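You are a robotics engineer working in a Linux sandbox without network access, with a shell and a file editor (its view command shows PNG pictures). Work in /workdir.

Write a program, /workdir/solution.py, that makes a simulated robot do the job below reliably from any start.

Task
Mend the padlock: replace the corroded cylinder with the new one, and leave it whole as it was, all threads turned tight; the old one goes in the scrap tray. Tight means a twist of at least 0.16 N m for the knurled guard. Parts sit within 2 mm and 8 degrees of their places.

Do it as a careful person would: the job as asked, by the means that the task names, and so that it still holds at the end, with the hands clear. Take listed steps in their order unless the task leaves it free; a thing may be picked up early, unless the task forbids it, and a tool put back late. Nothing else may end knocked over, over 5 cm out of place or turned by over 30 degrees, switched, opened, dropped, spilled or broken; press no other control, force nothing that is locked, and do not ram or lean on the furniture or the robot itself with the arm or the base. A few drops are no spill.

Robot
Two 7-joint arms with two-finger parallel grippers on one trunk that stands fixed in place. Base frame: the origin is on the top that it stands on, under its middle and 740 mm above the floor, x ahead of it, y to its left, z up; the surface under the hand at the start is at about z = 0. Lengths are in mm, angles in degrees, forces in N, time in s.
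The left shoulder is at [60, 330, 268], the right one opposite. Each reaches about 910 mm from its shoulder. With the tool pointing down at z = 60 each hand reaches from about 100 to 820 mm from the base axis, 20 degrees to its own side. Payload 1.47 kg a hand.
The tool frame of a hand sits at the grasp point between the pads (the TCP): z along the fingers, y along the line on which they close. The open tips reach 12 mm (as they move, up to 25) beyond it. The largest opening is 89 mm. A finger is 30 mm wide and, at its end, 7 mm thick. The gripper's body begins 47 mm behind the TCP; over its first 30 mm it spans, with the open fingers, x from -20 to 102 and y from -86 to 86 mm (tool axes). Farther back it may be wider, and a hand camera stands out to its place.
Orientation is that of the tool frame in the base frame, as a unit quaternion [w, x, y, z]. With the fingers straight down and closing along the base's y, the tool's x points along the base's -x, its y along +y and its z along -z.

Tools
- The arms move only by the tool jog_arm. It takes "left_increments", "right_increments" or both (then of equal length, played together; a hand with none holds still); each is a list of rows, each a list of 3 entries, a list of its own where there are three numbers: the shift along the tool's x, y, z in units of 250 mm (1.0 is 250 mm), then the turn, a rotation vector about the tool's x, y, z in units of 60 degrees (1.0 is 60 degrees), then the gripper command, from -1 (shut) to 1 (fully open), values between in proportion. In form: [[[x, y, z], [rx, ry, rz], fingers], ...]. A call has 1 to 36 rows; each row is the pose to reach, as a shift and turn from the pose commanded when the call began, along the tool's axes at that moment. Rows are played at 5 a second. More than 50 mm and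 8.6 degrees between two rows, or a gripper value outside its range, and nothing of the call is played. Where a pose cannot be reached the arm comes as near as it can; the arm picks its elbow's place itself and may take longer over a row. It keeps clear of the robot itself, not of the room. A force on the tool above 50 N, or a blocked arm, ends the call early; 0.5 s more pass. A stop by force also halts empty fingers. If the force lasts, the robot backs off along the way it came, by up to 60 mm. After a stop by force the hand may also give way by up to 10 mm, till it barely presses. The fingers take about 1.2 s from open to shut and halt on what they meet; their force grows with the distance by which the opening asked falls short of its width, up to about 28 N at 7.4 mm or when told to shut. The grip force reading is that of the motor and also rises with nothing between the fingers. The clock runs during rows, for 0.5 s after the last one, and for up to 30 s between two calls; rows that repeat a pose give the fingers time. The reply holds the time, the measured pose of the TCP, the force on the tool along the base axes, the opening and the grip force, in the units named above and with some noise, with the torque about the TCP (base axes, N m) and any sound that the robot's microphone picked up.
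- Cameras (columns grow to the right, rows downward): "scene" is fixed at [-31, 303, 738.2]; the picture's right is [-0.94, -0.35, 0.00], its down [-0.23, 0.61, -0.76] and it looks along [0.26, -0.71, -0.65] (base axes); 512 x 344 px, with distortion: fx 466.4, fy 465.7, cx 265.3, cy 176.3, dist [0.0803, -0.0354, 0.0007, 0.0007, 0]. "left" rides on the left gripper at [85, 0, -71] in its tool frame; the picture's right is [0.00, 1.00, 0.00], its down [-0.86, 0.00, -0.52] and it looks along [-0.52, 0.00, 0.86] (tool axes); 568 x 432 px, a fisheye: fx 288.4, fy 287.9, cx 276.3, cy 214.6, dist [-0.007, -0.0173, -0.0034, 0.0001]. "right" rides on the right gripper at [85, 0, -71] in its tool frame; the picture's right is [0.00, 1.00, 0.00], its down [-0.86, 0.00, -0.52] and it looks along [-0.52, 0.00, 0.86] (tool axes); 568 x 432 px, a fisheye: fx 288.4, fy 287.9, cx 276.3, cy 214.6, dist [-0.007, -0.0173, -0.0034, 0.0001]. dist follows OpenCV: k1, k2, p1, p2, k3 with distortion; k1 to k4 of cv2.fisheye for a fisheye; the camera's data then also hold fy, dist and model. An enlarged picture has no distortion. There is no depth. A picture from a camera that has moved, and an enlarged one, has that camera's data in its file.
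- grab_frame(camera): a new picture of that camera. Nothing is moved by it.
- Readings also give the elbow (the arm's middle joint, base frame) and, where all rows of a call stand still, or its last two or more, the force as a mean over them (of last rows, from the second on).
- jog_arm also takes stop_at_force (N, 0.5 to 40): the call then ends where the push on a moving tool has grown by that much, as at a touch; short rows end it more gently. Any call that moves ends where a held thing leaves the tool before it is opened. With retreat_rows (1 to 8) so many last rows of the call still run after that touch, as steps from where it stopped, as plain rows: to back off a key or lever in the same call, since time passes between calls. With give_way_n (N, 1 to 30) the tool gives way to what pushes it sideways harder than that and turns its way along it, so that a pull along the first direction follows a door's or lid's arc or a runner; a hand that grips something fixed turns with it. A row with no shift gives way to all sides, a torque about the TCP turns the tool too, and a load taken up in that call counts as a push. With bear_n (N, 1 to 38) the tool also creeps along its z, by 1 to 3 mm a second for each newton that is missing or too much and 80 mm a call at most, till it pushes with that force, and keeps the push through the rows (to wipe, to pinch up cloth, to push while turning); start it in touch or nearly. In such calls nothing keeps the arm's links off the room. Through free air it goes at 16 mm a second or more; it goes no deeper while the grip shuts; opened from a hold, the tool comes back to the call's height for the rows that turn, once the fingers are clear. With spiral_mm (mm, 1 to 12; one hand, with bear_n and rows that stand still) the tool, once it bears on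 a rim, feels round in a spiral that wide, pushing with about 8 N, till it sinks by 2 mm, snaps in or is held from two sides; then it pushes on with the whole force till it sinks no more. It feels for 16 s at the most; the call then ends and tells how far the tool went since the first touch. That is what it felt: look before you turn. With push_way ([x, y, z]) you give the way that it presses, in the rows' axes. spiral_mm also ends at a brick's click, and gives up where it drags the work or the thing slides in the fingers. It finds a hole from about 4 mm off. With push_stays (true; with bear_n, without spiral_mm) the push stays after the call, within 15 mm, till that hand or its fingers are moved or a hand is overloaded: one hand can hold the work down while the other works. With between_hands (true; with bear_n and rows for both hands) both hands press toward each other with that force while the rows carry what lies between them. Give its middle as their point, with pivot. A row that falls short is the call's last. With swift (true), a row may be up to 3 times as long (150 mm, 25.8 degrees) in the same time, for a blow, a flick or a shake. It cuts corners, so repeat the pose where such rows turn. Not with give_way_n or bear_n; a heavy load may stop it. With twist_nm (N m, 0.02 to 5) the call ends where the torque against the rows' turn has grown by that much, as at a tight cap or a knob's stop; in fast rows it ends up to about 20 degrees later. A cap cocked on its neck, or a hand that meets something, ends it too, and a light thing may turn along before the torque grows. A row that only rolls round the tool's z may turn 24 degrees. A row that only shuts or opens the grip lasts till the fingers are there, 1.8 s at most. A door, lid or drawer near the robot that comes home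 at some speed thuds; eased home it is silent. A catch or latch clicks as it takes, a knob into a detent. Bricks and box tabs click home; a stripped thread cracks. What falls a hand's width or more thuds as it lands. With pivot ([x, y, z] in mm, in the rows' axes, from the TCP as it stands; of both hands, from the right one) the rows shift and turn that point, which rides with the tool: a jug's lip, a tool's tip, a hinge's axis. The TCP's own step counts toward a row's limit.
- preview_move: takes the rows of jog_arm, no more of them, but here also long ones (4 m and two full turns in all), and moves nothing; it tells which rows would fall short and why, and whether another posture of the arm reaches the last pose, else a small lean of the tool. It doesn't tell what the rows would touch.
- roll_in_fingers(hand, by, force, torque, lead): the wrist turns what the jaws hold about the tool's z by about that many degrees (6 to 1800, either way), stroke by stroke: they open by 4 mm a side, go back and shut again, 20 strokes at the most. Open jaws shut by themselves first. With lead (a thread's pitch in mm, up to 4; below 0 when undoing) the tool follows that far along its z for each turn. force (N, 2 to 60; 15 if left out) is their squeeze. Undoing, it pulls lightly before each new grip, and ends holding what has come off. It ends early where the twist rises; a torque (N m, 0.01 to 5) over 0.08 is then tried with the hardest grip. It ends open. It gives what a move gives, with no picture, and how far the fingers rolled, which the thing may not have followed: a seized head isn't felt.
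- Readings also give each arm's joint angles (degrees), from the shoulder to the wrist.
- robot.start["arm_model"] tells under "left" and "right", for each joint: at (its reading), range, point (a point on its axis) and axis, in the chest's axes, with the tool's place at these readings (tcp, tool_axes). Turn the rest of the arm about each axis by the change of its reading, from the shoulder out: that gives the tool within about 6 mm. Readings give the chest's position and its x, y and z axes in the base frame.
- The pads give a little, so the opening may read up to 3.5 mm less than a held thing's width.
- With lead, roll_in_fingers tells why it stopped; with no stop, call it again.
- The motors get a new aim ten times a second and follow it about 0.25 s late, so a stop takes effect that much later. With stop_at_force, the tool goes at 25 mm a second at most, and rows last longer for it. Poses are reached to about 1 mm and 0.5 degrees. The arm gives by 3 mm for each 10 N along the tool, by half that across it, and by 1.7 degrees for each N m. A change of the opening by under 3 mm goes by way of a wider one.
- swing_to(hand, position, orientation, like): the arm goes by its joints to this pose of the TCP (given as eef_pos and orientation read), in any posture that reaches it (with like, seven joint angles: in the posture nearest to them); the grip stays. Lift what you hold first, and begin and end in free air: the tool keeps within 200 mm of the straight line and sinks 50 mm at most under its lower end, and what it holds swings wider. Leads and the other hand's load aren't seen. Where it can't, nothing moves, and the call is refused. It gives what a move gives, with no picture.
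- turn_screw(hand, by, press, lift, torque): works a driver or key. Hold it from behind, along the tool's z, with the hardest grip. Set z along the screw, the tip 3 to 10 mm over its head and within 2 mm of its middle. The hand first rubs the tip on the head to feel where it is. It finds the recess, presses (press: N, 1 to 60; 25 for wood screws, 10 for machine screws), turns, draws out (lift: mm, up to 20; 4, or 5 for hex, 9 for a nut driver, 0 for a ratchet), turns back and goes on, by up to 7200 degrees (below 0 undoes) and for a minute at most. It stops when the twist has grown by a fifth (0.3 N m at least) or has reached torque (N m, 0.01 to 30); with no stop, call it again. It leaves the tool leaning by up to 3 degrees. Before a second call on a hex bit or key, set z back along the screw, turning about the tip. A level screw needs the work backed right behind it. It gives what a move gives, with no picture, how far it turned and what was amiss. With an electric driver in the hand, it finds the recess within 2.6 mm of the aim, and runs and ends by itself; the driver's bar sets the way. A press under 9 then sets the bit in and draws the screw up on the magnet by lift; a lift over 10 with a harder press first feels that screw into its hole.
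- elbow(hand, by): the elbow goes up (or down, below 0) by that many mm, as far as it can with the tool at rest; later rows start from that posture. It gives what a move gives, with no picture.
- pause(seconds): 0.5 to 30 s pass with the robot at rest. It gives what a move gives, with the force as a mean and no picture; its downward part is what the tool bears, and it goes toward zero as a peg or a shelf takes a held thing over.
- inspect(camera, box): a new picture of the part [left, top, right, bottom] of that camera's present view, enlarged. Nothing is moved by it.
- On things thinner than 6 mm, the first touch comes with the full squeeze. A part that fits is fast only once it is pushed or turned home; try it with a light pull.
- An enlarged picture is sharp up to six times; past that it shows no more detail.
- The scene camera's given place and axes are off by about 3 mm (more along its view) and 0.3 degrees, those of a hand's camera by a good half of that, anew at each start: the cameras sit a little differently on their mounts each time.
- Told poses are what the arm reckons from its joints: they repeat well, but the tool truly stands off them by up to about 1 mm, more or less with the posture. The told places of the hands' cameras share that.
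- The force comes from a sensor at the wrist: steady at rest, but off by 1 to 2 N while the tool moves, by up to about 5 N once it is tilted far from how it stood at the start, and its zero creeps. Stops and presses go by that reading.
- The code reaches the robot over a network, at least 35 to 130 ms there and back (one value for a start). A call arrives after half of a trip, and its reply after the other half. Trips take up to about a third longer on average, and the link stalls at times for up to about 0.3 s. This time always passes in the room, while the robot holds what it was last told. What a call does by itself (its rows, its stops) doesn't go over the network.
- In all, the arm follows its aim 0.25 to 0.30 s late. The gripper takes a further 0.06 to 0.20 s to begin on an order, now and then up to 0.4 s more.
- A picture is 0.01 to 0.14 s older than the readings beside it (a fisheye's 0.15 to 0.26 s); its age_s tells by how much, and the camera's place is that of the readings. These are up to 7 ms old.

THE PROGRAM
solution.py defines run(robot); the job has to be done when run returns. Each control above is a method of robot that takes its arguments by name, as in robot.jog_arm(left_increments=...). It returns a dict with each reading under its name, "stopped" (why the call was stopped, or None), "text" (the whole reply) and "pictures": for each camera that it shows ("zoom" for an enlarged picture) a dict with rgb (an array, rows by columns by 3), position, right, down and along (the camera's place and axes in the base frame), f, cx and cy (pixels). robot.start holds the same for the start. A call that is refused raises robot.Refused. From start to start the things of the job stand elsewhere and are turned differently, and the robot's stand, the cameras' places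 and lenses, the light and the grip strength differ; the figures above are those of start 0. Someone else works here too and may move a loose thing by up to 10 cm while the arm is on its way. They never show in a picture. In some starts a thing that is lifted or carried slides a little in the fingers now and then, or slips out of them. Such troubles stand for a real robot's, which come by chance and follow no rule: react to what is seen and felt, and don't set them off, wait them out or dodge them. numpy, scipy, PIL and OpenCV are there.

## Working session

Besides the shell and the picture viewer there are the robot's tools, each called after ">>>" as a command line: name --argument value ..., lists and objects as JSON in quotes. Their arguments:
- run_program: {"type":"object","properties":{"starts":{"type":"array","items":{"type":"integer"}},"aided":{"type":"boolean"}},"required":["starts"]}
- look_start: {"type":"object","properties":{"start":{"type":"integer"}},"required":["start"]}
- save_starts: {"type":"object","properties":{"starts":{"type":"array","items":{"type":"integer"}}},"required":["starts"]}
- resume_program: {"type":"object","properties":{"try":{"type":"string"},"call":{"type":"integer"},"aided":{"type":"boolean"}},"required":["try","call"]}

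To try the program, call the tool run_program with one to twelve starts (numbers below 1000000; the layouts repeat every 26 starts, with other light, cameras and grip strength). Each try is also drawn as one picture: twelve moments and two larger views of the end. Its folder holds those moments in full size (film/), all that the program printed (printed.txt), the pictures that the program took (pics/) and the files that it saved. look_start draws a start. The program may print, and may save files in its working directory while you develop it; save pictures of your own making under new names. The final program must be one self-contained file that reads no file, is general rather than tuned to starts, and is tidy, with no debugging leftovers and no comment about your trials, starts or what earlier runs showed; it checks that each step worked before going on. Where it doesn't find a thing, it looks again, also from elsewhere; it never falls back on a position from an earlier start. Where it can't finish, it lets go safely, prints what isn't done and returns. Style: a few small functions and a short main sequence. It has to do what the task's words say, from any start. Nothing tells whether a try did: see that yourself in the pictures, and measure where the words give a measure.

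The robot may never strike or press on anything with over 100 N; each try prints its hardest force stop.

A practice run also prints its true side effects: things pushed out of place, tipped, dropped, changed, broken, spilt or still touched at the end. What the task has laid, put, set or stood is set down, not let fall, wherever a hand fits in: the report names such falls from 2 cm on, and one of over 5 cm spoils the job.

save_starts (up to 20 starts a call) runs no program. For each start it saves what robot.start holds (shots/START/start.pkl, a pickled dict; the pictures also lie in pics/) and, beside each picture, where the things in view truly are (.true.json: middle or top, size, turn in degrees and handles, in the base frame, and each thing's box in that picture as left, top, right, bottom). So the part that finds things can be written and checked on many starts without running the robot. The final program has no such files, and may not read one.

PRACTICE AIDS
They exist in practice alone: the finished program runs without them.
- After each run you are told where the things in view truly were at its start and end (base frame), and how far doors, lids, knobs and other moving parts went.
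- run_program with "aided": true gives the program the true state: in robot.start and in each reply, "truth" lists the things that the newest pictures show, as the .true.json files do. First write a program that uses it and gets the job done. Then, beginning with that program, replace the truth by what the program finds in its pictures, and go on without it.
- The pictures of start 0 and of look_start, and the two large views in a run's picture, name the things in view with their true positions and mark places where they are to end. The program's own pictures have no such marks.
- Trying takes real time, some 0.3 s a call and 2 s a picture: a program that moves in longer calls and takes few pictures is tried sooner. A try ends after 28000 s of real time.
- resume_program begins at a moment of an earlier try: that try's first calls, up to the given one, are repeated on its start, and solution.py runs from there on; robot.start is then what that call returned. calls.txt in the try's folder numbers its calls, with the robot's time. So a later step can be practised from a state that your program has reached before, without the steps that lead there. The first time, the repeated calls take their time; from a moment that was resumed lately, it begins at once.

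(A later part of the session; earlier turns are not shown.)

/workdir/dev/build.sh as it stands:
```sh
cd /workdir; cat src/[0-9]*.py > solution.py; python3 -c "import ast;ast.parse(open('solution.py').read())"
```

```bash
cd /workdir && cat src/6_*.py src/7_*.py src/8_*.py
```

```text
# ---------------------------------------------------------------- taking and setting down

def plain_grip(part):
    """The tool's pose in the part's frame for fitting it: upright, closing along its x."""
    return downward((0, 0, part.shape.high[2] - part.bite + tip_reach(part.width)), 90)


def span(part, hold):
    """The held part's least and greatest y in the tool frame."""
    across = moved(hold, part.shape.corners)[:, 1]
    return across.min(), across.max()


def put_downs(part, hold):
    """Tool poses that rest the held part on the table, each with the quarter turns that the part
    then still lacks to stand upright."""
    upright = np.degrees(np.arctan2(-hold[0, 2], -hold[2, 2]))
    for quarters in (0, 1, -1, 2):
        lean = wrapped(upright + 90 * quarters)
        if -66 < lean < 38:
            at = downward((0, 0, 0), 0, lean) @ hold
            yield abs(quarters), resting(part, pose(-at[:3, 3]) @ at) @ inv(hold)


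def deep_grips(part, at):
    """Tool poses to take a resting part by, each with a cost: least for the plain grip, then for
    those that let the part be stood upright."""
    if at[2, 2] > 0.5:
        yield from ((0, twin @ plain_grip(part)) for twin in twins(at, part.fits))
    if lies(at):
        yaws = heading(at[:3, 2]) + np.array([0, 180])
    else:
        yaws = heading(at[:3, 0]) + 90 + np.array(part.turns)
    for yaw, lean in product(yaws, (0, 8, -8, 15, -15, 22, 30, -30, -37, -45, -60)):
        tool = downward(at[:3, 3], yaw, lean)
        low, high = span(part, inv(tool) @ at)
        tool = tool @ pose((0, (low + high) / 2, 5 - tip_reach(high - low)))
        tool = up(max(0, lowest(part, at) + 3 - over_table(tool, 20))) @ tool
        quarters, put = min(put_downs(part, inv(tool) @ at), key=lambda option: option[0])
        tool = tool @ inv(put) @ up(max(0, 3 - over_table(put, 20))) @ put
        yield 10 + abs(lean) / 6 + 30 * quarters * (part is not OLD), tool


def grips(part, at):
    """The deep grips, and for tight places the same higher up on a part that is tall enough."""
    options = list(deep_grips(part, at))
    if at[2, 3] - lowest(part, at) > 14:
        options += [(cost + 8, up(7) @ tool) for cost, tool in options]
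    return options


def grasp(arm, part, at, tool):
    """Go down over the part with the fingers already open, and shut them on it."""
    low, high = span(part, inv(tool) @ at)
    if not arm.go(tool, 5, stop_at_force=5):
        raise Again(f"the fingers met something on the way to the {part.name}")
    arm.settle(tool)
    arm.fingers(0)
    log(arm, "grasp", part.name, arm.at, arm.width, high - low, arm.force, arm.reply["right_grasp_force"])  # DEV
    if abs(arm.width - (high - low)) > 6 or arm.width < 12:
        raise Again(f"the fingers missed the {part.name}")
    arm.part, arm.hold = part, inv(arm.at) @ at
    arm.hold[1, 3] -= sum(span(part, arm.hold)) / 2


def check_hold(arm):
    """Measure how the part now sits in the fingers; tells whether it was seen there."""
    part = arm.part
    view = arm.zoom(moved(arm.at, arm.hold[:3, 3]), norm(part.shape.high) + 10)
    del view.screens[1:]
    middle = pose(arm.hold[:3, 3])
    guesses = [arm.at @ middle @ about("y", tip) @ inv(middle) @ arm.hold
               for tip in sorted(range(-24, 25, 4), key=abs)]
    found = measure(view, part.shape, guesses, grid(14, 0.8, arm.at[:3, [0, 2]].T), HELD, arm.at)
    log(arm, "hold", part.name, inv(arm.at) @ found.at, "change", inv(guesses[0]) @ found.at, found.share, arm.width)  # DEV
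    if found.share > SEEN:
        arm.hold = inv(arm.at) @ found.at
    return found.share > SEEN


def holds_plainly(arm):
    """Whether the part sits in the fingers so that it can be fitted."""
    for twin in twins(arm.hold, arm.part.fits):
        error = twin @ plain_grip(arm.part)
        if norm(error[:2, 3]) < 5 and norm(turn_of(error)) < 9:
            arm.hold = twin
            return True
    return False


def priced_grips(job, part, at):
    opening = min(part.width + 20, OPEN)
    return [(cost + strain(job, tool, opening), tool) for cost, tool in grips(part, at)]


def pushes(job, part, at):
    """Tool poses from which and to which the shut fingertips push a part, each pair with its
    cost: least where the part ends in the open and can be gripped."""
    bulk = moved(at, list(product(*np.linspace(part.shape.low, part.shape.high, 5).T)))
    for way in np.c_[circle(1, end=330, count=12), np.zeros(12)]:
        goal = pose(42 * way) @ at
        room = norm(job.bench.obstacles[:, :2] - goal[:2, 3], axis=1).min()
        cost = min(90, *(price for price, _ in priced_grips(job, part, goal))) - min(room, 70)
        for roll, lean in product(range(-180, 180, 30), (0, 20, 35, -45)):
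            tool = downward(at[:3, 3], polar(at)[1] + roll, lean) @ up(-tip_reach(0))
            tool = up(lowest(part, at) + 3 - over_table(tool, 0)) @ tool
            while gap_to(bulk, tool, hand_boxes(0)) < 4:
                tool = pose(-4 * way) @ tool
            end = pose(52 * way) @ tool
            yield cost + strain(job, tool, 0) + strain(job, end, 0), tool, end


def nudge(job, part, at):
    """Push a part that no grip can get at toward more open table."""
    arm, options = job.arm, list(pushes(job, part, at))
    arm.fingers(0)
    start = approach(job, [option[:2] for option in options], 50)
    if arm.go(start, 5, stop_at_force=5):
        arm.go(next(end for _, tool, end in options if tool is start), 3, stop_at_force=5)
        arm.go(line(arm.at, start, 4)[0])
    log(arm, "nudged", start, arm.at, arm.stopped)  # DEV
    arm.go(up(50) @ arm.at)


def pick_up(job, part, at):
    """Take the part from the table, after a last look from just above it."""
    arm = job.arm
    arm.fingers(part.width + 20)
    job.map_round(part, at)
    for _ in range(4):
        try:
            tool = approach(job, priced_grips(job, part, at), 50)
        except OutOfReach:
            nudge(job, part, at)
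            raise
        at, planned = see(job, part, [at] + stances(job, part, at[:3, 3])), at
        if apart(at, planned)[1] < 12:
            tool = min((grip for _, grip in grips(part, at)),
                       key=lambda grip: sum(apart(pose((planned - at)[:3, 3]) @ grip, tool)))
            arm.go(up(45) @ tool)
            grasp(arm, part, at, tool)
            arm.go(up(40) @ arm.at)
            check_hold(arm)
            return
    raise Again(f"it is not clear how the {part.name} rests")


def set_down(arm, tool):
    """From above this tool pose, lower the held part till it is borne, and let go."""
    part, at = arm.part, tool @ arm.hold
    check_hold(arm)
    if apart(at @ inv(arm.hold), tool)[1] > 6:
        raise Again(f"the {part.name} has tipped in the fingers")
    arm.go(up(12) @ at @ inv(arm.hold), 5, stop_at_force=4)
    touched = arm.touch(14)
    check_hold(arm)
    gap = lowest(part, arm.at @ arm.hold) - lowest(part, at)
    log(arm, "set down", part.name, arm.at @ arm.hold, touched, gap)  # DEV
    if not -3.5 < gap < (3.5 if touched else 1.5) or apart(arm.at @ arm.hold, at)[1] > 12:
        raise Again(f"the place for the {part.name} is not as it was seen")
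    arm.release()
    arm.go(up(50) @ arm.at)


def free_spots(job, part):
    """Spots on the table with room for the part and the hand, best first, each with its cost;
    the way to the new cylinder is kept open."""
    bench = job.bench
    costs = norm(CELLS - job.body[:3, 3], axis=2) / 20 - np.minimum(bench.room, 80) / 3
    for spot in bench.blobs(NEW) if part is not NEW else ():
        costs += np.maximum(200 - norm(CELLS - spot, axis=2), 0) / 8
    radius = norm(CELLS[..., :2] - SHOULDER[:2], axis=2)
    outside = (radius < 205) | (radius > 370) | (CELLS[..., 1] > 0)
    costs[(bench.room < part.width / 2 + 18) | outside] = np.inf
    spots = zip(costs[::8, ::8].flat, CELLS[::8, ::8].reshape(-1, 3))
    return sorted(spots, key=lambda spot: spot[0])[:60]


def stand_aside(job):
    """Set the held part on free table, as upright as can be and ready for the next grip."""
    arm, part = job.arm, job.arm.part
    opening, options = min(part.width + 20, OPEN), []
    for quarters, put in put_downs(part, arm.hold):
        nexts = sorted(deep_grips(part, put @ arm.hold), key=lambda grip: grip[0])[:2]
        for (cost, spot), roll in product(free_spots(job, part), range(-135, 136, 45)):
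            place = pose(spot, (0, 0, heading(spot - SHOULDER) + roll))
            cost += 60 * quarters + abs(roll) / 45 + strain(job, place @ put, opening)
            if cost < np.inf:
                cost += min(40, *(price + strain(job, place @ grip, opening)
                                  for price, grip in nexts))
            options.append((cost, place @ put))
    set_down(arm, approach(job, options, 45))


def fetch(job, part):
    """Take the part from the table by the plain grip, standing it elsewhere first if need be."""
    for _ in range(6):
        if job.arm.part:
            stand_aside(job)
        pick_up(job, part, find(job, part))
        if holds_plainly(job.arm):
            return
    raise Again(f"there is no good grip on the {part.name}")


# ---------------------------------------------------------------- work on the padlock

STROKE = 80.0
LEAD = PITCH * STROKE / 360
GIVE = 0.06


def see_seated(job, part):
    """Hover over the padlock and measure the part on it; None if it is not there."""
    job.arm.fingers(part.width + 20)
    for roll in (0, 25, -25):
        travel(job, job.seat(part) @ up(45) @ about("z", roll) @ plain_grip(part))
        found = look_for(job, part, [up(rise) @ job.seat(part) for rise in (0, 3, 6)], 3, SEATED)
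        if found.share > SEEN and found.at[2, 2] > 0:
            return pose(found.at[:3, 3], (0, 0, heading(job.body[:3, 0])))
    return None


def see_body(job):
    """Measure the padlock's top, past the held part and what is mounted."""
    view = job.arm.zoom(job.body[:3, 3], 42)
    view.screens += [(job.seat(part), [[part.shape.low, part.shape.high]]) for part in job.mounted]
    found = measure(view, BODY, [job.body], grid(2, 0.5), [1, 1, 0.3, 0.15, 0.15, 1.5])
    log(job.arm, "body", found.at, found.share, found.dots)  # DEV
    if found.share > SEEN:
        job.body = pose((*found.at[:2, 3], BODY_TOP), (0, 0, heading(found.at[:3, 0])))


def stroke(arm, ends, rises, opening, **options):
    """Grip the guard at one end and turn it to the other, at these heights over its seat. Each
    end gives way to the sideways push that it meets. Tells whether the turn was free."""
    arm.go(up(rises[0]) @ ends[0])
    force, twist = arm.force, arm.twist
    arm.fingers(opening)
    ends[0][:2, 3] += GIVE * (arm.force - force)[:2]
    first = arm.force - force  # DEV
    free = arm.go(up(rises[1]) @ ends[1], **options)
    if free:
        ends[1][:2, 3] += GIVE * (arm.force - force)[:2]
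    log(arm, "stroke", rises[1], arm.at, first, arm.force - force, arm.twist - twist, arm.width, free)  # DEV
    return free and arm.twist - twist < 0.08


def comes_free(arm, unloaded):
    """Whether what the fingers hold follows a light pull."""
    before = arm.at
    for _ in range(10):
        arm.jog([up(0.8) @ arm.at] * 3)
        log(arm, "pull", arm.at[2, 3] - before[2, 3], arm.force[2] - unloaded)  # DEV
        if unloaded - arm.force[2] > 2:
            break
        if (arm.at - before)[2, 3] > 2.2:
            return True
    arm.go(before)
    return False


def unscrew(job, at):
    """Undo the guard stroke by stroke, and end holding it."""
    arm, seat = job.arm, up((job.seat(GUARD) - at)[2, 3]) @ at
    ends = job.stroke_ends = [seat @ about("z", side * STROKE / 2) @ plain_grip(GUARD)
                              for side in (-1, 1)]
    rise, unloaded = max(0, (at - seat)[2, 3] - 1), arm.force[2]
    arm.go(up(45) @ ends[0])
    if not arm.go(up(rise) @ ends[0], 5, stop_at_force=8):
        raise Again("the fingers met something on the way to the knurled guard")
    for _ in range(30):
        stroke(arm, ends, (rise, rise + LEAD), 0)
        rise = min(rise + LEAD, 6.5)
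        if rise > 4.5 and comes_free(arm, unloaded):
            arm.part, arm.hold = GUARD, inv(plain_grip(GUARD))
            return
        arm.fingers(GUARD.width + 8)
        unloaded = arm.force[2]
    raise Again("the knurled guard does not come off its thread")


def draw_off(arm):
    """Lift the held part straight off the padlock."""
    part, clear = arm.part, up(34) @ arm.at
    if not any(arm.go(clear, 3, stop_at_force=8) for _ in range(4)):
        arm.release()
        raise Again(f"the {part.name} does not come off")
    arm.go(up(20) @ arm.at)
    check_hold(arm)


def take_off(job, part):
    """Take the part off the padlock, or else find it on the table; tells whether it is held."""
    at = see_seated(job, part) if part in job.mounted else None
    if at is None:
        find(job, part)
    else:
        if part is GUARD:
            unscrew(job, at)
        else:
            grasp(job.arm, part, at, at @ plain_grip(part))
        draw_off(job.arm)
    job.mounted = [other for other in job.mounted if other is not part]
    job.map_obstacles()
    return at is not None


def mount(job, entry, entered):
    """Lower the held part onto the padlock and let go; it first meets the padlock at entry mm
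    over its seat, and is on once it is under entered."""
    arm, part = job.arm, job.arm.part
    for _ in range(3):
        travel(job, up(entry + 45) @ job.seat(part) @ inv(arm.hold))
        see_body(job)
        for gap in (18, 3):
            if not (check_hold(arm) and holds_plainly(arm)):
                raise Again(f"the {part.name} has shifted in the fingers")
            goal = job.seat(part) @ inv(arm.hold)
            arm.go(up(entry + gap) @ goal, 5, stop_at_force=4)
        arm.settle(up(entry + 3) @ goal)
        for _ in range(3):
            arm.touch((arm.at - goal)[2, 3] + 3)
            log(arm, "mount", part.name, (arm.at - goal)[:3, 3], arm.force)  # DEV
            if (arm.at - goal)[2, 3] > entered:
                arm.jog([arm.at] * 3, bear_n=5, spiral_mm=3)
                log(arm, "spiral", part.name, (arm.at - goal)[:3, 3], arm.force)  # DEV
            if (arm.at - goal)[2, 3] < entered:
                job.mounted.append(part)
                arm.release(10)
                job.map_obstacles()
                return
        arm.go(up(entry + 45) @ goal)
    raise Again(f"the {part.name} does not go on")


def press_home(job, part):
    """Press on the mounted part with the shut fingertips; gives how high it then stands."""
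    arm = job.arm
    top = job.seat(part) @ downward((0, 0, part.shape.high[2] + tip_reach(0)), 90)
    arm.go(up(45) @ arm.at)
    arm.fingers(0)
    travel(job, up(32) @ top)
    arm.touch(36, 6)
    height = (arm.at - top)[2, 3]
    log(arm, "pressed", part.name, height, arm.force)  # DEV
    arm.go(up(20) @ arm.at)
    return height


def lower_over_guard(job, tool):
    job.arm.fingers(GUARD.width + 10)
    if not job.arm.go(tool, 5, stop_at_force=8):
        raise Again("the fingers met something on the way to the knurled guard")


def screw_on(job, rise):
    """Run the guard down its thread with a light grip, stroke by stroke, till it resists."""
    arm, ends = job.arm, job.stroke_ends[::-1]
    lower_over_guard(job, up(rise) @ ends[0])
    for _ in range(30):
        rises = rise, max(rise - LEAD, 0)
        free, rise = stroke(arm, ends, rises, GUARD.width - 4, twist_nm=0.08), rises[1]
        arm.fingers(GUARD.width + 8)
        if not free:
            break


def tighten(job):
    """Turn the guard with the hardest grip, a degree at a time; gives the twist that it took."""
    arm, twists = job.arm, [0, 0]
    lower_over_guard(job, job.stroke_ends[1] @ about("z", 10))
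    unloaded = arm.twist
    arm.fingers(0)
    while len(twists) < 55 and np.mean(twists[-3:]) < TIGHT + 0.09:
        arm.jog([arm.at @ about("z", 1.0)] * 3)
        twists.append(arm.twist - unloaded)
    log(arm, "tighten", arm.at, arm.force, (100 * np.array(twists)).round().astype(int))  # DEV
    arm.fingers(GUARD.width + 8)
    arm.go(up(45) @ arm.at)
    return np.mean(twists[-3:])


# ---------------------------------------------------------------- the steps

def get_ready(job):
    """Put the left hand out of the way, and measure the right hand's camera."""
    arm, robot = job.arm, job.arm.robot
    swing(robot, "left", downward((330, 150, 420), 180))
    arm.note(swing(robot, "right", from_polar(200, 0, 330), like=[0, -56, 0, 142, 0, 90, 0]))
    arm.fingers(OPEN)
    job.trail = [arm.at]
    for bearing in (0, -30, 30):
        travel(job, from_polar(200, bearing, 330))
        if arm.calibrate():
            return


def find_padlock(job):
    """The padlock is where the views agree on yellow at the height of the cover's top."""
    height = BODY_TOP + COVER.seat
    for bearings in SURVEYS:
        survey(job, bearings)
        mask = np.all([colours(view, height + 17)["yellow"] for view in job.bench.views], axis=0)
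        for patch in patches(mask & ~job.bench.beyond)[:3]:
            spot = CELLS[patch].mean(0) + [0, 0, height]
            travel(job, downward(spot + [0, 0, 90], 0))
            guesses = [pose(spot, (0, 0, yaw)) for yaw in range(-180, 0, 5)]
            found = look_for(job, COVER, guesses, 26)
            if found.share > SEEN and found.at[2, 2] > 0:
                job.body = pose((*found.at[:2, 3], BODY_TOP), (0, 0, heading(found.at[:3, 0])))
                job.bench = Bench(job.bench.views, job.body)
                job.map_obstacles()
                return
    raise Again("the padlock was not found")


def lay_aside(job, part):
    """Take the cover or the guard off and stand it on the table."""
    if not job.arm.part:
        survey(job)
        take_off(job, part)
    if job.arm.part:
        stand_aside(job)


def tray_options(job, tray):
    """Tool poses that rest the held cylinder on the tray's floor, each with its cost."""
    hold = job.arm.hold
    _, put = min(put_downs(OLD, hold), key=lambda option: abs(polar(option[1])[4]))
    for x, y, roll, lean in product((0, -22, 22), (0, -12, 12), (0, -45, 45), (0, 15, 30)):
        spot = moved(tray, (x, y, 0))
        at = pose(spot, (0, 0, heading(spot - SHOULDER) + roll)) @ about("y", lean) @ put @ hold
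        tool = up(TRAY_FLOOR) @ resting(OLD, at) @ inv(hold)
        yield strain(job, tool, OLD.width + 14) + lean / 2 + norm([x, y]) / 10, tool


def scrap(job):
    """Bring the corroded cylinder from wherever it is into the scrap tray."""
    arm, tray = job.arm, find(job, TRAY)
    if not (arm.part or take_off(job, OLD)):
        if job.in_tray(job.places[OLD][:3, 3]):
            return
        pick_up(job, OLD, job.places[OLD])
    job.map_round(OLD, tray)
    tool = approach(job, tray_options(job, tray), 50)
    see(job, TRAY, [tray], 4)
    set_down(arm, tool)
    see(job, TRAY, [tray])
    if not job.in_tray(see(job, OLD, stances(job, OLD, job.places[OLD][:3, 3]), 10)[:3, 3]):
        raise Again("the corroded cylinder is not in the tray")


def fell_on_padlock(job, part):
    """Whether the part was lost over the padlock and is now seen on it."""
    near = part in job.places and norm((job.places[part] - job.body)[:2, 3]) < 25
    return near and not job.arm.part and see_seated(job, part) is not None


def put_on(job, part, entry, entered):
    """Fit the part to the padlock and check that it sits; if not, it comes off for a new try."""
    if part not in job.mounted and fell_on_padlock(job, part):
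        job.mounted.append(part)
    if part not in job.mounted:
        fetch(job, part)
        mount(job, entry, entered)
        if part is GUARD:
            screw_on(job, 5.5)
    for _ in range(3):
        height = press_home(job, part)
        if abs(height) < 1.6 and see_seated(job, part) is not None:
            return
        if part is GUARD and 0 < height < 7:
            screw_on(job, height)
    take_off(job, part)
    raise Again(f"the {part.name} did not sit in its place")


def make_tight(job):
    travel(job, up(45) @ job.stroke_ends[1])
    if tighten(job) < TIGHT + 0.025:
        raise Again("the knurled guard is not tight yet")


def retreat(job):
    """Set down what is still held, and take the hand away."""
    if job.arm.part:
        stand_aside(job)
    travel(job, from_polar(200, 0, 330))


def insist(job, step, *arguments):
    """Do a step; where it does not work out, get clear and go at it again. Tells if it is done."""
    arm = job.arm
    for attempt in range(14):
        try:
            if attempt and not arm.part:
                arm.fingers(max(arm.opening, arm.width + 14))
            if attempt and arm.at[2, 3] < 260:
                arm.go(up(40) @ arm.at)
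            step(job, *arguments)
            return True
        except (Again, arm.robot.Refused) as trouble:
            print(f"Trouble: {trouble}.")
            job.mishaps.append(arm.at)
            log(arm, "TROUBLE", trouble)  # DEV
    return False


STEPS = (("get the arms ready", get_ready),
         ("find the padlock", find_padlock),
         ("take the cover off", lay_aside, COVER),
         ("unscrew the guard", lay_aside, GUARD),
         ("put the corroded cylinder in the scrap tray", scrap),
         ("put the new cylinder in", put_on, NEW, 22, 10),
         ("screw the guard on", put_on, GUARD, 8, 7.2),
         ("tighten the guard", make_tight),
         ("put the cover on", put_on, COVER, 31, 3))


def run(robot):
    job, steps = Job(robot), list(STEPS)
    while steps and insist(job, *steps[0][1:]):
        steps.pop(0)
    insist(job, retreat)
    left = "; ".join(step[0] for step in steps)
    print(f"Not done: {left}." if left else "The padlock is mended.")
```

```bash
cd /workdir && sh dev/build.sh && mkdir -p dev/v21 && cp src/*.py dev/v21/ && awk 'length>100 && !/# DEV/ {print FILENAME": "FNR}' src/*.py; cat dev/show.sh
```

```text
# usage: show.sh run t0 lines
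echo "== $1"; awk -v t=$2 '$1>=t' /workdir/runs/$1/log.txt | grep -v " stroke \| pull \| hold .* 0\.[789][0-9]* [0-9.]*$" | awk '/option/ && /False/ {n++; next} {if(n){printf "(%d unreachable) ", n; n=0}; print}' | sed 's/  */ /g; s/\[ /[/g' | cut -c1-150 | head -$3
```

>>> run_program --starts '[37,28,34,45,30,58,46,47,39,51,27,33]'

```text
start 37: the program ran to its end; ended at 780 s after 527 calls; force stops 0; side effects: none; picture: runs/026_start37/film.png
truly, at the start (base frame, mm): new cylinder middle [108.0, -242.0, 17.0], turned 16.0 degrees; knurled guard middle [198.0, -260.0, 112.0], turned -90.0 degrees; weather cover middle [198.0, -260.0, 109.0], turned -90.0 degrees; corroded cylinder middle [198.0, -260.0, 103.0], turned -90.0 degrees; scrap top [254.0, -433.0, 4.0], turned -114.0 degrees; leaflet middle [468.0, -286.0, 133.0], turned -78.0 degrees; leaflet middle [447.0, 300.0, 133.0], turned -90.0 degrees; scrap tray middle [254.0, -433.0, 15.0], turned -114.0 degrees; knurled nut middle [253.0, 105.0, 5.0], turned -90.0 degrees
truly, at the end (base frame, mm): new cylinder middle [198.0, -260.0, 103.0], turned -91.0 degrees; knurled guard middle [198.0, -260.0, 112.0], turned -111.0 degrees; weather cover middle [198.0, -260.0, 109.0], turned -91.0 degrees; corroded cylinder middle [255.0, -433.0, 21.0], turned -117.0 degrees; scrap top [254.0, -433.0, 4.0], turned -114.0 degrees; padlock body middle [198.0, -260.0, 58.0], turned -90.0 degrees; leaflet middle [468.0, -286.0, 133.0], turned -78.0 degrees; scrap tray middle [254.0, -433.0, 15.0], turned -114.0 degrees; leaflet middle [447.0, 300.0, 133.0], turned -90.0 degrees; knurled nut middle [253.0, 105.0, 5.0], turned -90.0 degrees; steel collar middle [248.0, 185.0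, 4.0], turned -90.0 degrees
Trouble: the weather cover is not where it was expected.
The padlock is mended.

start 28: the program ran to its end; ended at 730 s after 501 calls; force stops 0; side effects: none; picture: runs/026_start28/film.png
truly, at the start (base frame, mm): new cylinder middle [57.0, -208.0, 17.0], turned -29.0 degrees; knurled guard middle [198.0, -360.0, 112.0], turned -90.0 degrees; weather cover middle [198.0, -360.0, 109.0], turned -90.0 degrees; corroded cylinder middle [198.0, -360.0, 103.0], turned -90.0 degrees; scrap top [177.0, -533.0, 4.0], turned -78.0 degrees; leaflet middle [447.0, 200.0, 133.0], turned -90.0 degrees; knurled nut middle [253.0, 5.0, 5.0], turned -90.0 degrees; steel collar middle [248.0, 85.0, 4.0], turned -90.0 degrees; scrap tray middle [177.0, -533.0, 15.0], turned -78.0 degrees; number dial middle [158.0, 20.0, 4.0], turned 10.0 degrees
truly, at the end (base frame, mm): new cylinder middle [198.0, -360.0, 103.0], turned -90.0 degrees; knurled guard middle [198.0, -360.0, 112.0], turned -80.0 degrees; weather cover middle [198.0, -360.0, 109.0], turned -90.0 degrees; corroded cylinder middle [177.0, -533.0, 21.0], turned -104.0 degrees; scrap top [177.0, -533.0, 4.0], turned -78.0 degrees; padlock body middle [198.0, -360.0, 58.0], turned -90.0 degrees; leaflet middle [476.0, -360.0, 133.0], turned -89.0 degrees; leaflet middle [447.0, 200.0, 133.0], turned -90.0 degrees; scrap tray middle [177.0, -533.0, 15.0], turned -78.0 degrees; steel collar middle [248.0, 85.0, 4.0], turned -90.0 degrees; knurled nut middle [253.0, 5.0, 5.0], turned -90.0 degrees; dial lock body middle [248.0, 377.0, 58.0], turned -90.0 degrees
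The padlock is mended.

start 34: the program ran to its end; ended at 773 s after 495 calls; force stops 0; side effects: none; picture: runs/026_start34/film.png
truly, at the start (base frame, mm): new cylinder middle [250.0, -301.0, 17.0], turned -63.0 degrees; knurled guard middle [198.0, -310.0, 112.0], turned -90.0 degrees; weather cover middle [198.0, -310.0, 109.0], turned -90.0 degrees; corroded cylinder middle [198.0, -310.0, 103.0], turned -90.0 degrees; scrap top [185.0, -505.0, 4.0], turned -94.0 degrees; leaflet middle [407.0, -208.0, 133.0], turned -82.0 degrees; leaflet middle [447.0, 250.0, 133.0], turned -90.0 degrees; scrap tray middle [185.0, -505.0, 15.0], turned -94.0 degrees; knurled nut middle [253.0, 55.0, 5.0], turned -90.0 degrees; steel collar middle [248.0, 135.0, 4.0], turned -90.0 degrees
truly, at the end (base frame, mm): new cylinder middle [198.0, -310.0, 103.0], turned -91.0 degrees; knurled guard middle [198.0, -310.0, 112.0], turned -95.0 degrees; weather cover middle [198.0, -310.0, 109.0], turned -91.0 degrees; corroded cylinder middle [187.0, -505.0, 21.0], turned -100.0 degrees; scrap top [185.0, -505.0, 4.0], turned -94.0 degrees; padlock body middle [198.0, -310.0, 58.0], turned -91.0 degrees; leaflet middle [407.0, -208.0, 133.0], turned -82.0 degrees; leaflet middle [447.0, 250.0, 133.0], turned -90.0 degrees; scrap tray middle [185.0, -505.0, 15.0], turned -94.0 degrees; steel collar middle [248.0, 135.0, 4.0], turned -90.0 degrees; knurled nut middle [253.0, 55.0, 5.0], turned -90.0 degrees; number dial middle [158.0, 145.0, 4.0], turned 175.0 degrees
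The padlock is mended.

start 45: the program ran to its end; ended at 1015 s after 683 calls; force stops 0; side effects: none; picture: runs/026_start45/film.png
truly, at the start (base frame, mm): new cylinder middle [63.0, -205.0, 17.0], turned 80.0 degrees; knurled guard middle [198.0, -260.0, 112.0], turned -90.0 degrees; weather cover middle [198.0, -260.0, 109.0], turned -90.0 degrees; corroded cylinder middle [198.0, -260.0, 103.0], turned -90.0 degrees; scrap top [192.0, -436.0, 4.0], turned -103.0 degrees; leaflet middle [382.0, -163.0, 133.0], turned -86.0 degrees; padlock body middle [198.0, -260.0, 58.0], turned -90.0 degrees; knurled nut middle [253.0, 105.0, 5.0], turned -90.0 degrees; leaflet middle [447.0, 300.0, 133.0], turned -90.0 degrees; scrap tray middle [192.0, -436.0, 15.0], turned -103.0 degrees
truly, at the end (base frame, mm): new cylinder middle [198.0, -260.0, 103.0], turned -91.0 degrees; knurled guard middle [198.0, -260.0, 112.0], turned -78.0 degrees; weather cover middle [198.0, -260.0, 109.0], turned -91.0 degrees; corroded cylinder middle [183.0, -435.0, 21.0], turned -81.0 degrees; scrap top [192.0, -436.0, 4.0], turned -103.0 degrees; padlock body middle [198.0, -260.0, 58.0], turned -91.0 degrees; leaflet middle [382.0, -163.0, 133.0], turned -86.0 degrees; scrap tray middle [192.0, -436.0, 15.0], turned -103.0 degrees; leaflet middle [447.0, 300.0, 133.0], turned -90.0 degrees; knurled nut middle [253.0, 105.0, 5.0], turned -90.0 degrees; steel collar middle [248.0, 185.0, 4.0], turned -90.0 degrees
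Trouble: the new cylinder slipped out of the fingers.
Trouble: there is no pose that the arm can reach.
The padlock is mended.

start 30: the program ran to its end; ended at 737 s after 493 calls; force stops 0; side effects: none; picture: runs/026_start30/film.png
truly, at the start (base frame, mm): new cylinder middle [150.0, -71.0, 17.0], turned -16.0 degrees; knurled guard middle [198.0, -260.0, 112.0], turned -90.0 degrees; weather cover middle [198.0, -260.0, 109.0], turned -90.0 degrees; corroded cylinder middle [198.0, -260.0, 103.0], turned -90.0 degrees; scrap top [310.0, -261.0, 4.0], turned 94.0 degrees; leaflet middle [503.0, -296.0, 133.0], turned -85.0 degrees; leaflet middle [447.0, 300.0, 133.0], turned -90.0 degrees; padlock body middle [198.0, -260.0, 58.0], turned -90.0 degrees; knurled nut middle [253.0, 105.0, 5.0], turned -90.0 degrees; scrap tray middle [310.0, -261.0, 15.0], turned 94.0 degrees; steel collar middle [248.0, 185.0, 4.0], turned -90.0 degrees
truly, at the end (base frame, mm): new cylinder middle [198.0, -260.0, 103.0], turned -91.0 degrees; knurled guard middle [198.0, -260.0, 112.0], turned -87.0 degrees; weather cover middle [198.0, -260.0, 109.0], turned -91.0 degrees; corroded cylinder middle [312.0, -259.0, 21.0], turned -74.0 degrees; scrap top [310.0, -261.0, 4.0], turned 94.0 degrees; padlock body middle [198.0, -260.0, 58.0], turned -91.0 degrees; scrap tray middle [310.0, -261.0, 15.0], turned 94.0 degrees; leaflet middle [503.0, -296.0, 133.0], turned -85.0 degrees; leaflet middle [447.0, 300.0, 133.0], turned -90.0 degrees; knurled nut middle [253.0, 105.0, 5.0], turned -90.0 degrees; steel collar middle [248.0, 185.0, 4.0], turned -90.0 degrees
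Trouble: the knurled guard is not where it was expected.
The padlock is mended.

start 58: the program ran to its end; ended at 808 s after 538 calls; force stops 0; side effects: none; picture: runs/026_start58/film.png
truly, at the start (base frame, mm): new cylinder middle [189.0, -211.0, 17.0], turned 160.0 degrees; knurled guard middle [198.0, -360.0, 112.0], turned -90.0 degrees; weather cover middle [198.0, -360.0, 109.0], turned -90.0 degrees; corroded cylinder middle [198.0, -360.0, 103.0], turned -90.0 degrees; scrap top [101.0, -519.0, 4.0], turned -112.0 degrees; leaflet middle [447.0, 200.0, 133.0], turned -90.0 degrees; leaflet middle [446.0, -261.0, 133.0], turned -84.0 degrees; knurled nut middle [253.0, 5.0, 5.0], turned -90.0 degrees; scrap tray middle [101.0, -519.0, 15.0], turned -112.0 degrees; steel collar middle [248.0, 85.0, 4.0], turned -90.0 degrees
truly, at the end (base frame, mm): new cylinder middle [198.0, -360.0, 103.0], turned -92.0 degrees; knurled guard middle [198.0, -360.0, 112.0], turned -71.0 degrees; weather cover middle [198.0, -360.0, 109.0], turned -90.0 degrees; corroded cylinder middle [100.0, -518.0, 21.0], turned -122.0 degrees; scrap top [101.0, -519.0, 4.0], turned -112.0 degrees; padlock body middle [198.0, -360.0, 58.0], turned -91.0 degrees; leaflet middle [446.0, -261.0, 133.0], turned -84.0 degrees; leaflet middle [447.0, 200.0, 133.0], turned -90.0 degrees; scrap tray middle [101.0, -519.0, 15.0], turned -112.0 degrees; steel collar middle [248.0, 85.0, 4.0], turned -90.0 degrees; knurled nut middle [253.0, 5.0, 5.0], turned -90.0 degrees; dial lock body middle [248.0, 377.0, 58.0], turned -90.0 degrees
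Trouble: the fingers missed the knurled guard.
The padlock is mended.

start 46: the program ran to its end; ended at 770 s after 542 calls; force stops 0; side effects: none; picture: runs/026_start46/film.png
truly, at the start (base frame, mm): new cylinder middle [145.0, -212.0, 17.0], turned -15.0 degrees; knurled guard middle [198.0, -310.0, 112.0], turned -90.0 degrees; weather cover middle [198.0, -310.0, 109.0], turned -90.0 degrees; corroded cylinder middle [198.0, -310.0, 103.0], turned -90.0 degrees; scrap top [190.0, -490.0, 4.0], turned -130.0 degrees; leaflet middle [447.0, 250.0, 133.0], turned -90.0 degrees; knurled nut middle [253.0, 55.0, 5.0], turned -90.0 degrees; scrap tray middle [190.0, -490.0, 15.0], turned -130.0 degrees; steel collar middle [248.0, 135.0, 4.0], turned -90.0 degrees; number dial middle [158.0, 70.0, 4.0], turned 10.0 degrees
truly, at the end (base frame, mm): new cylinder middle [198.0, -310.0, 103.0], turned -91.0 degrees; knurled guard middle [198.0, -310.0, 112.0], turned -112.0 degrees; weather cover middle [198.0, -310.0, 109.0], turned -90.0 degrees; corroded cylinder middle [191.0, -491.0, 21.0], turned -140.0 degrees; scrap top [190.0, -490.0, 4.0], turned -130.0 degrees; padlock body middle [198.0, -310.0, 58.0], turned -90.0 degrees; leaflet middle [477.0, -355.0, 133.0], turned -81.0 degrees; scrap tray middle [190.0, -490.0, 15.0], turned -130.0 degrees; leaflet middle [447.0, 250.0, 133.0], turned -90.0 degrees; steel collar middle [248.0, 135.0, 4.0], turned -90.0 degrees; knurled nut middle [253.0, 55.0, 5.0], turned -90.0 degrees
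The padlock is mended.

start 47: the program ran to its end; ended at 728 s after 462 calls; force stops 0; side effects: none; picture: runs/026_start47/film.png
truly, at the start (base frame, mm): new cylinder middle [254.0, -408.0, 17.0], turned -113.0 degrees; knurled guard middle [198.0, -310.0, 112.0], turned -90.0 degrees; weather cover middle [198.0, -310.0, 109.0], turned -90.0 degrees; corroded cylinder middle [198.0, -310.0, 103.0], turned -90.0 degrees; scrap top [164.0, -484.0, 4.0], turned -116.0 degrees; leaflet middle [433.0, -255.0, 133.0], turned -88.0 degrees; leaflet middle [447.0, 250.0, 133.0], turned -90.0 degrees; knurled nut middle [253.0, 55.0, 5.0], turned -90.0 degrees; scrap tray middle [164.0, -484.0, 15.0], turned -116.0 degrees; steel collar middle [248.0, 135.0, 4.0], turned -90.0 degrees
truly, at the end (base frame, mm): new cylinder middle [198.0, -310.0, 103.0], turned -90.0 degrees; knurled guard middle [198.0, -310.0, 112.0], turned -84.0 degrees; weather cover middle [198.0, -310.0, 109.0], turned -91.0 degrees; corroded cylinder middle [165.0, -484.0, 21.0], turned -101.0 degrees; scrap top [164.0, -484.0, 4.0], turned -116.0 degrees; padlock body middle [198.0, -310.0, 58.0], turned -91.0 degrees; leaflet middle [433.0, -255.0, 133.0], turned -88.0 degrees; scrap tray middle [164.0, -484.0, 15.0], turned -116.0 degrees; leaflet middle [447.0, 250.0, 133.0], turned -90.0 degrees; steel collar middle [248.0, 135.0, 4.0], turned -90.0 degrees; knurled nut middle [253.0, 55.0, 5.0], turned -90.0 degrees
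The padlock is mended.

start 39: the program ran to its end; ended at 830 s after 556 calls; force stops 0; side effects: none; picture: runs/026_start39/film.png
truly, at the start (base frame, mm): new cylinder middle [214.0, -385.0, 17.0], turned 29.0 degrees; knurled guard middle [198.0, -260.0, 112.0], turned -90.0 degrees; weather cover middle [198.0, -260.0, 109.0], turned -90.0 degrees; corroded cylinder middle [198.0, -260.0, 103.0], turned -90.0 degrees; scrap top [105.0, -142.0, 4.0], turned -126.0 degrees; leaflet middle [471.0, -286.0, 133.0], turned -77.0 degrees; padlock body middle [198.0, -260.0, 58.0], turned -90.0 degrees; knurled nut middle [253.0, 105.0, 5.0], turned -90.0 degrees; number dial middle [158.0, 120.0, 4.0], turned 10.0 degrees; scrap tray middle [105.0, -142.0, 15.0], turned -126.0 degrees; steel collar middle [248.0, 185.0, 4.0], turned -90.0 degrees
truly, at the end (base frame, mm): new cylinder middle [198.0, -260.0, 103.0], turned -91.0 degrees; knurled guard middle [198.0, -260.0, 112.0], turned -93.0 degrees; weather cover middle [198.0, -260.0, 109.0], turned -91.0 degrees; corroded cylinder middle [107.0, -142.0, 21.0], turned -58.0 degrees; scrap top [105.0, -142.0, 4.0], turned -126.0 degrees; padlock body middle [198.0, -260.0, 58.0], turned -91.0 degrees; leaflet middle [471.0, -286.0, 133.0], turned -77.0 degrees; leaflet middle [447.0, 300.0, 133.0], turned -90.0 degrees; scrap tray middle [105.0, -142.0, 15.0], turned -126.0 degrees; knurled nut middle [253.0, 105.0, 5.0], turned -90.0 degrees; steel collar middle [248.0, 185.0, 4.0], turned -90.0 degrees
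The padlock is mended.

start 51: the program ran to its end; ended at 420 s after 282 calls; force stops 0; side effects: pl new is still touched; picture: runs/026_start51/film.png
truly, at the start (base frame, mm): new cylinder middle [196.0, -261.0, 17.0], turned 51.0 degrees; knurled guard middle [198.0, -360.0, 112.0], turned -90.0 degrees; weather cover middle [198.0, -360.0, 109.0], turned -90.0 degrees; corroded cylinder middle [198.0, -360.0, 103.0], turned -90.0 degrees; scrap top [222.0, -537.0, 4.0], turned -97.0 degrees; leaflet middle [447.0, 200.0, 133.0], turned -90.0 degrees; knurled nut middle [253.0, 5.0, 5.0], turned -90.0 degrees; steel collar middle [248.0, 85.0, 4.0], turned -90.0 degrees; leaflet middle [390.0, -328.0, 133.0], turned -92.0 degrees; scrap tray middle [222.0, -537.0, 15.0], turned -97.0 degrees; number dial middle [158.0, 20.0, 4.0], turned 10.0 degrees
truly, at the end (base frame, mm): new cylinder middle [204.0, -179.0, 257.0], turned 45.0 degrees; knurled guard middle [84.0, -564.0, 12.0], turned -176.0 degrees; weather cover middle [229.0, -83.0, 17.0], turned -35.0 degrees; corroded cylinder middle [222.0, -536.0, 21.0], turned -97.0 degrees; scrap top [222.0, -537.0, 4.0], turned -97.0 degrees; padlock body middle [198.0, -360.0, 58.0], turned -90.0 degrees; leaflet middle [390.0, -328.0, 133.0], turned -92.0 degrees; knurled nut middle [253.0, 5.0, 5.0], turned -90.0 degrees; number dial middle [158.0, 20.0, 4.0], turned 10.0 degrees; number dial middle [83.0, 10.0, 4.0], turned 80.0 degrees; leaflet middle [447.0, 200.0, 133.0], turned -90.0 degrees; steel collar middle [248.0, 85.0, 4.0], turned -90.0 degrees; number dial middle [158.0, 95.0, 4.0], turned 175.0 degrees; number dial middle [83.0, 85.0, 4.0], turned -40.0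 degrees; dial lock body middle [248.0, 377.0, 58.0], turned -90.0 degrees; scrap tray middle [222.0, -537.0, 15.0], turned -97.0 degrees
Trouble: the corroded cylinder slipped out of the fingers.
Trouble: the place for the new cylinder is not as it was seen.
Trouble: there is no pose that the arm can reach.
Trouble: there is no pose that the arm can reach.
Trouble: there is no pose that the arm can reach.
Trouble: there is no pose that the arm can reach.
Trouble: there is no pose that the arm can reach.
Trouble: there is no pose that the arm can reach.
Trouble: there is no pose that the arm can reach.
Trouble: there is no pose that the arm can reach.
Trouble: there is no pose that the arm can reach.
Trouble: there is no pose that the arm can reach.
Trouble: there is no pose that the arm can reach.
Trouble: there is no pose that the arm can reach.
Trouble: there is no pose that the arm can reach.
Trouble: there is no pose that the arm can reach.
Trouble: there is no pose that the arm can reach.
Trouble: there is no pose that the arm can reach.
Trouble: there is no pose that the arm can reach.
Trouble: there is no pose that the arm can reach.
Trouble: there is no pose that the arm can reach.
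Trouble: there is no pose that the arm can reach.
Trouble: there is no pose that the arm can reach.
Trouble: there is no pose that the arm can reach.
Trouble: there is no pose that the arm can reach.
Trouble: there is no pose that the arm can reach.
Trouble: there is no pose that the arm can reach.
Trouble: there is no pose that the arm can reach.
Trouble: there is no pose that the arm can reach.
Not done: put the new cylinder in; screw the guard on; tighten the guard; put the cover on.

start 27: the program ran to its end; ended at 754 s after 502 calls; force stops 0; side effects: none; picture: runs/026_start27/film.png
truly, at the start (base frame, mm): new cylinder middle [282.0, -289.0, 17.0], turned 122.0 degrees; knurled guard middle [198.0, -360.0, 112.0], turned -90.0 degrees; weather cover middle [198.0, -360.0, 109.0], turned -90.0 degrees; corroded cylinder middle [198.0, -360.0, 103.0], turned -90.0 degrees; scrap top [147.0, -499.0, 4.0], turned -130.0 degrees; scrap tray middle [147.0, -499.0, 15.0], turned -130.0 degrees; leaflet middle [447.0, 200.0, 133.0], turned -90.0 degrees; leaflet middle [420.0, -251.0, 133.0], turned -94.0 degrees; knurled nut middle [253.0, 5.0, 5.0], turned -90.0 degrees; steel collar middle [248.0, 85.0, 4.0], turned -90.0 degrees
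truly, at the end (base frame, mm): new cylinder middle [198.0, -360.0, 103.0], turned -90.0 degrees; knurled guard middle [198.0, -360.0, 112.0], turned -93.0 degrees; weather cover middle [198.0, -360.0, 109.0], turned -90.0 degrees; corroded cylinder middle [146.0, -498.0, 21.0], turned -153.0 degrees; scrap top [147.0, -499.0, 4.0], turned -130.0 degrees; padlock body middle [198.0, -360.0, 58.0], turned -90.0 degrees; leaflet middle [420.0, -251.0, 133.0], turned -94.0 degrees; leaflet middle [447.0, 200.0, 133.0], turned -90.0 degrees; scrap tray middle [147.0, -499.0, 15.0], turned -130.0 degrees; steel collar middle [248.0, 85.0, 4.0], turned -90.0 degrees; knurled nut middle [253.0, 5.0, 5.0], turned -90.0 degrees; dial lock body middle [248.0, 377.0, 58.0], turned -90.0 degrees
The padlock is mended.

start 33: the program ran to its end; ended at 715 s after 498 calls; force stops 0; side effects: none; picture: runs/026_start33/film.png
truly, at the start (base frame, mm): new cylinder middle [161.0, -261.0, 17.0], turned -104.0 degrees; knurled guard middle [198.0, -360.0, 112.0], turned -90.0 degrees; weather cover middle [198.0, -360.0, 109.0], turned -90.0 degrees; corroded cylinder middle [198.0, -360.0, 103.0], turned -90.0 degrees; scrap top [242.0, -552.0, 4.0], turned -96.0 degrees; knurled nut middle [253.0, 5.0, 5.0], turned -90.0 degrees; leaflet middle [421.0, -262.0, 133.0], turned -85.0 degrees; leaflet middle [447.0, 200.0, 133.0], turned -90.0 degrees; steel collar middle [248.0, 85.0, 4.0], turned -90.0 degrees; scrap tray middle [242.0, -552.0, 15.0], turned -96.0 degrees; number dial middle [158.0, 20.0, 4.0], turned 10.0 degrees; number dial middle [158.0, 95.0, 4.0], turned 175.0 degrees; number dial middle [83.0, 10.0, 4.0], turned 80.0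 degrees
truly, at the end (base frame, mm): new cylinder middle [198.0, -360.0, 103.0], turned -91.0 degrees; knurled guard middle [198.0, -360.0, 112.0], turned -93.0 degrees; weather cover middle [198.0, -360.0, 109.0], turned -91.0 degrees; corroded cylinder middle [241.0, -553.0, 21.0], turned -96.0 degrees; scrap top [242.0, -552.0, 4.0], turned -96.0 degrees; padlock body middle [198.0, -360.0, 58.0], turned -91.0 degrees; leaflet middle [421.0, -262.0, 133.0], turned -85.0 degrees; leaflet middle [447.0, 200.0, 133.0], turned -90.0 degrees; scrap tray middle [242.0, -552.0, 15.0], turned -96.0 degrees; steel collar middle [248.0, 85.0, 4.0], turned -90.0 degrees; knurled nut middle [253.0, 5.0, 5.0], turned -90.0 degrees; dial lock body middle [248.0, 377.0, 58.0], turned -90.0 degrees
The padlock is mended.
```

```bash
cd /workdir && sh dev/show.sh 026_start51 200 90
```

```text
== 026_start51
245 option 256 -13.97 [84.2 -564.8 30.1][0.5 0.6 -84.1]v [236. -84.1 30.1 -0. 0.7] 163.41 True
266 set down knurled guard [84. -564.2 12. ][0.2 -1. -174.2] True 0.31
282 option 6 0 [202.1 -517.8 280. ][-0. 0. -52.9]v [235.5 -52.9 280. 0. -0. ] 304.17 True
288 see scrap tray [221.9 -535.7 15.1][0. 0. 83.1] 0.9 504 flipped 0.64 262
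294 see corroded cylinder [197.4 -360.1 103.1][0.1 -0. -89.7] 0.87 108 flipped 0.88 56
302 grasp corroded cylinder [197.9 -360.6 134.8][-0.2 -0. 0.3]v 20.0 19.96 [0.4 -0.5 0.3] 28.0
304 TROUBLE the corroded cylinder slipped out of the fingers
320 option 6 0 [201.9 -517.8 280. ][-0. 0. -52.9]v [235.4 -52.9 280. 0. -0. ] 304.1 True
326 see scrap tray [221.3 -535.6 15.2][0. 0. 83.1] 0.91 504 flipped 0.57 262
332 see corroded cylinder [197.7 -360. 103.2][0.1 -0. -89.4] 0.86 108 flipped 0.88 56
340 grasp corroded cylinder [197.7 -359.8 135. ][-0.2 -0.2 0.1]v 20.0 19.96 [0.1 -1.5 0.7] 27.5
345 option 26 0.0 [222. -535.6 53.8][-0. -0.2 -6.9]v [261.7 -51.8 53.8 44.9 -0.2] 188.11 True
350 see scrap tray [221.6 -536.7 15.3][0. -0. 83.] 0.92 480 flipped 0.15 289
358 set down corroded cylinder [221.2 -535.6 20.8][-0. 0.7 -96.7] True -0.3
362 see scrap tray [221.6 -536.7 15.3][0. -0. 83.1] 0.89 521 flipped 0.14 310
363 see corroded cylinder [221.2 -535.6 21. ][-0. 0.1 -96.9] 0.94 153 flipped 0.95 101
377 option 6 0 [239.3 -241.3 280. ][-0. -0. 26.3]v [200. 26.3 280. 0. -0. ] 287.15 True
381 see new cylinder [193.4 -261.2 16.8][0. 0.1 50.2] 0.93 154 flipped 0.96 102
383 option 53 12.5 [196.7 -257.2 36.1][-6.6 14. 49.9]v [154.8 28. 36.1 22.2 15. ] 144.08 True
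389 see new cylinder [195. -261.6 17. ][0. 0.1 51.3] 0.95 151 flipped 0.99 99
394 grasp new cylinder [198.2 -257.5 36.2][-6.3 13.8 51.1]v 14.8 14.94 [0. -0.5 0.3] 27.4
397 option 210 -11.65 [207.9 -175.8 36.5][-6. 14. 45.9]v [213.7 46.2 36.5 -0. 14.8] 204.92 True
412 set down new cylinder [199.8 -184.9 29.2][7.5 -16.9 47.1] True 9.95
412 TROUBLE the place for the new cylinder is not as it was seen
414 TROUBLE there is no pose that the arm can reach
415 TROUBLE there is no pose that the arm can reach
416 TROUBLE there is no pose that the arm can reach
417 TROUBLE there is no pose that the arm can reach
418 TROUBLE there is no pose that the arm can reach
420 TROUBLE there is no pose that the arm can reach
420 TROUBLE there is no pose that the arm can reach
420 TROUBLE there is no pose that the arm can reach
420 TROUBLE there is no pose that the arm can reach
420 TROUBLE there is no pose that the arm can reach
420 TROUBLE there is no pose that the arm can reach
420 TROUBLE there is no pose that the arm can reach
420 TROUBLE there is no pose that the arm can reach
420 TROUBLE there is no pose that the arm can reach
420 TROUBLE there is no pose that the arm can reach
420 TROUBLE there is no pose that the arm can reach
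420 TROUBLE there is no pose that the arm can reach
420 TROUBLE there is no pose that the arm can reach
420 TROUBLE there is no pose that the arm can reach
420 TROUBLE there is no pose that the arm can reach
420 TROUBLE there is no pose that the arm can reach
420 TROUBLE there is no pose that the arm can reach
420 TROUBLE there is no pose that the arm can reach
420 TROUBLE there is no pose that the arm can reach
420 TROUBLE there is no pose that the arm can reach
420 TROUBLE there is no pose that the arm can reach
420 TROUBLE there is no pose that the arm can reach
```

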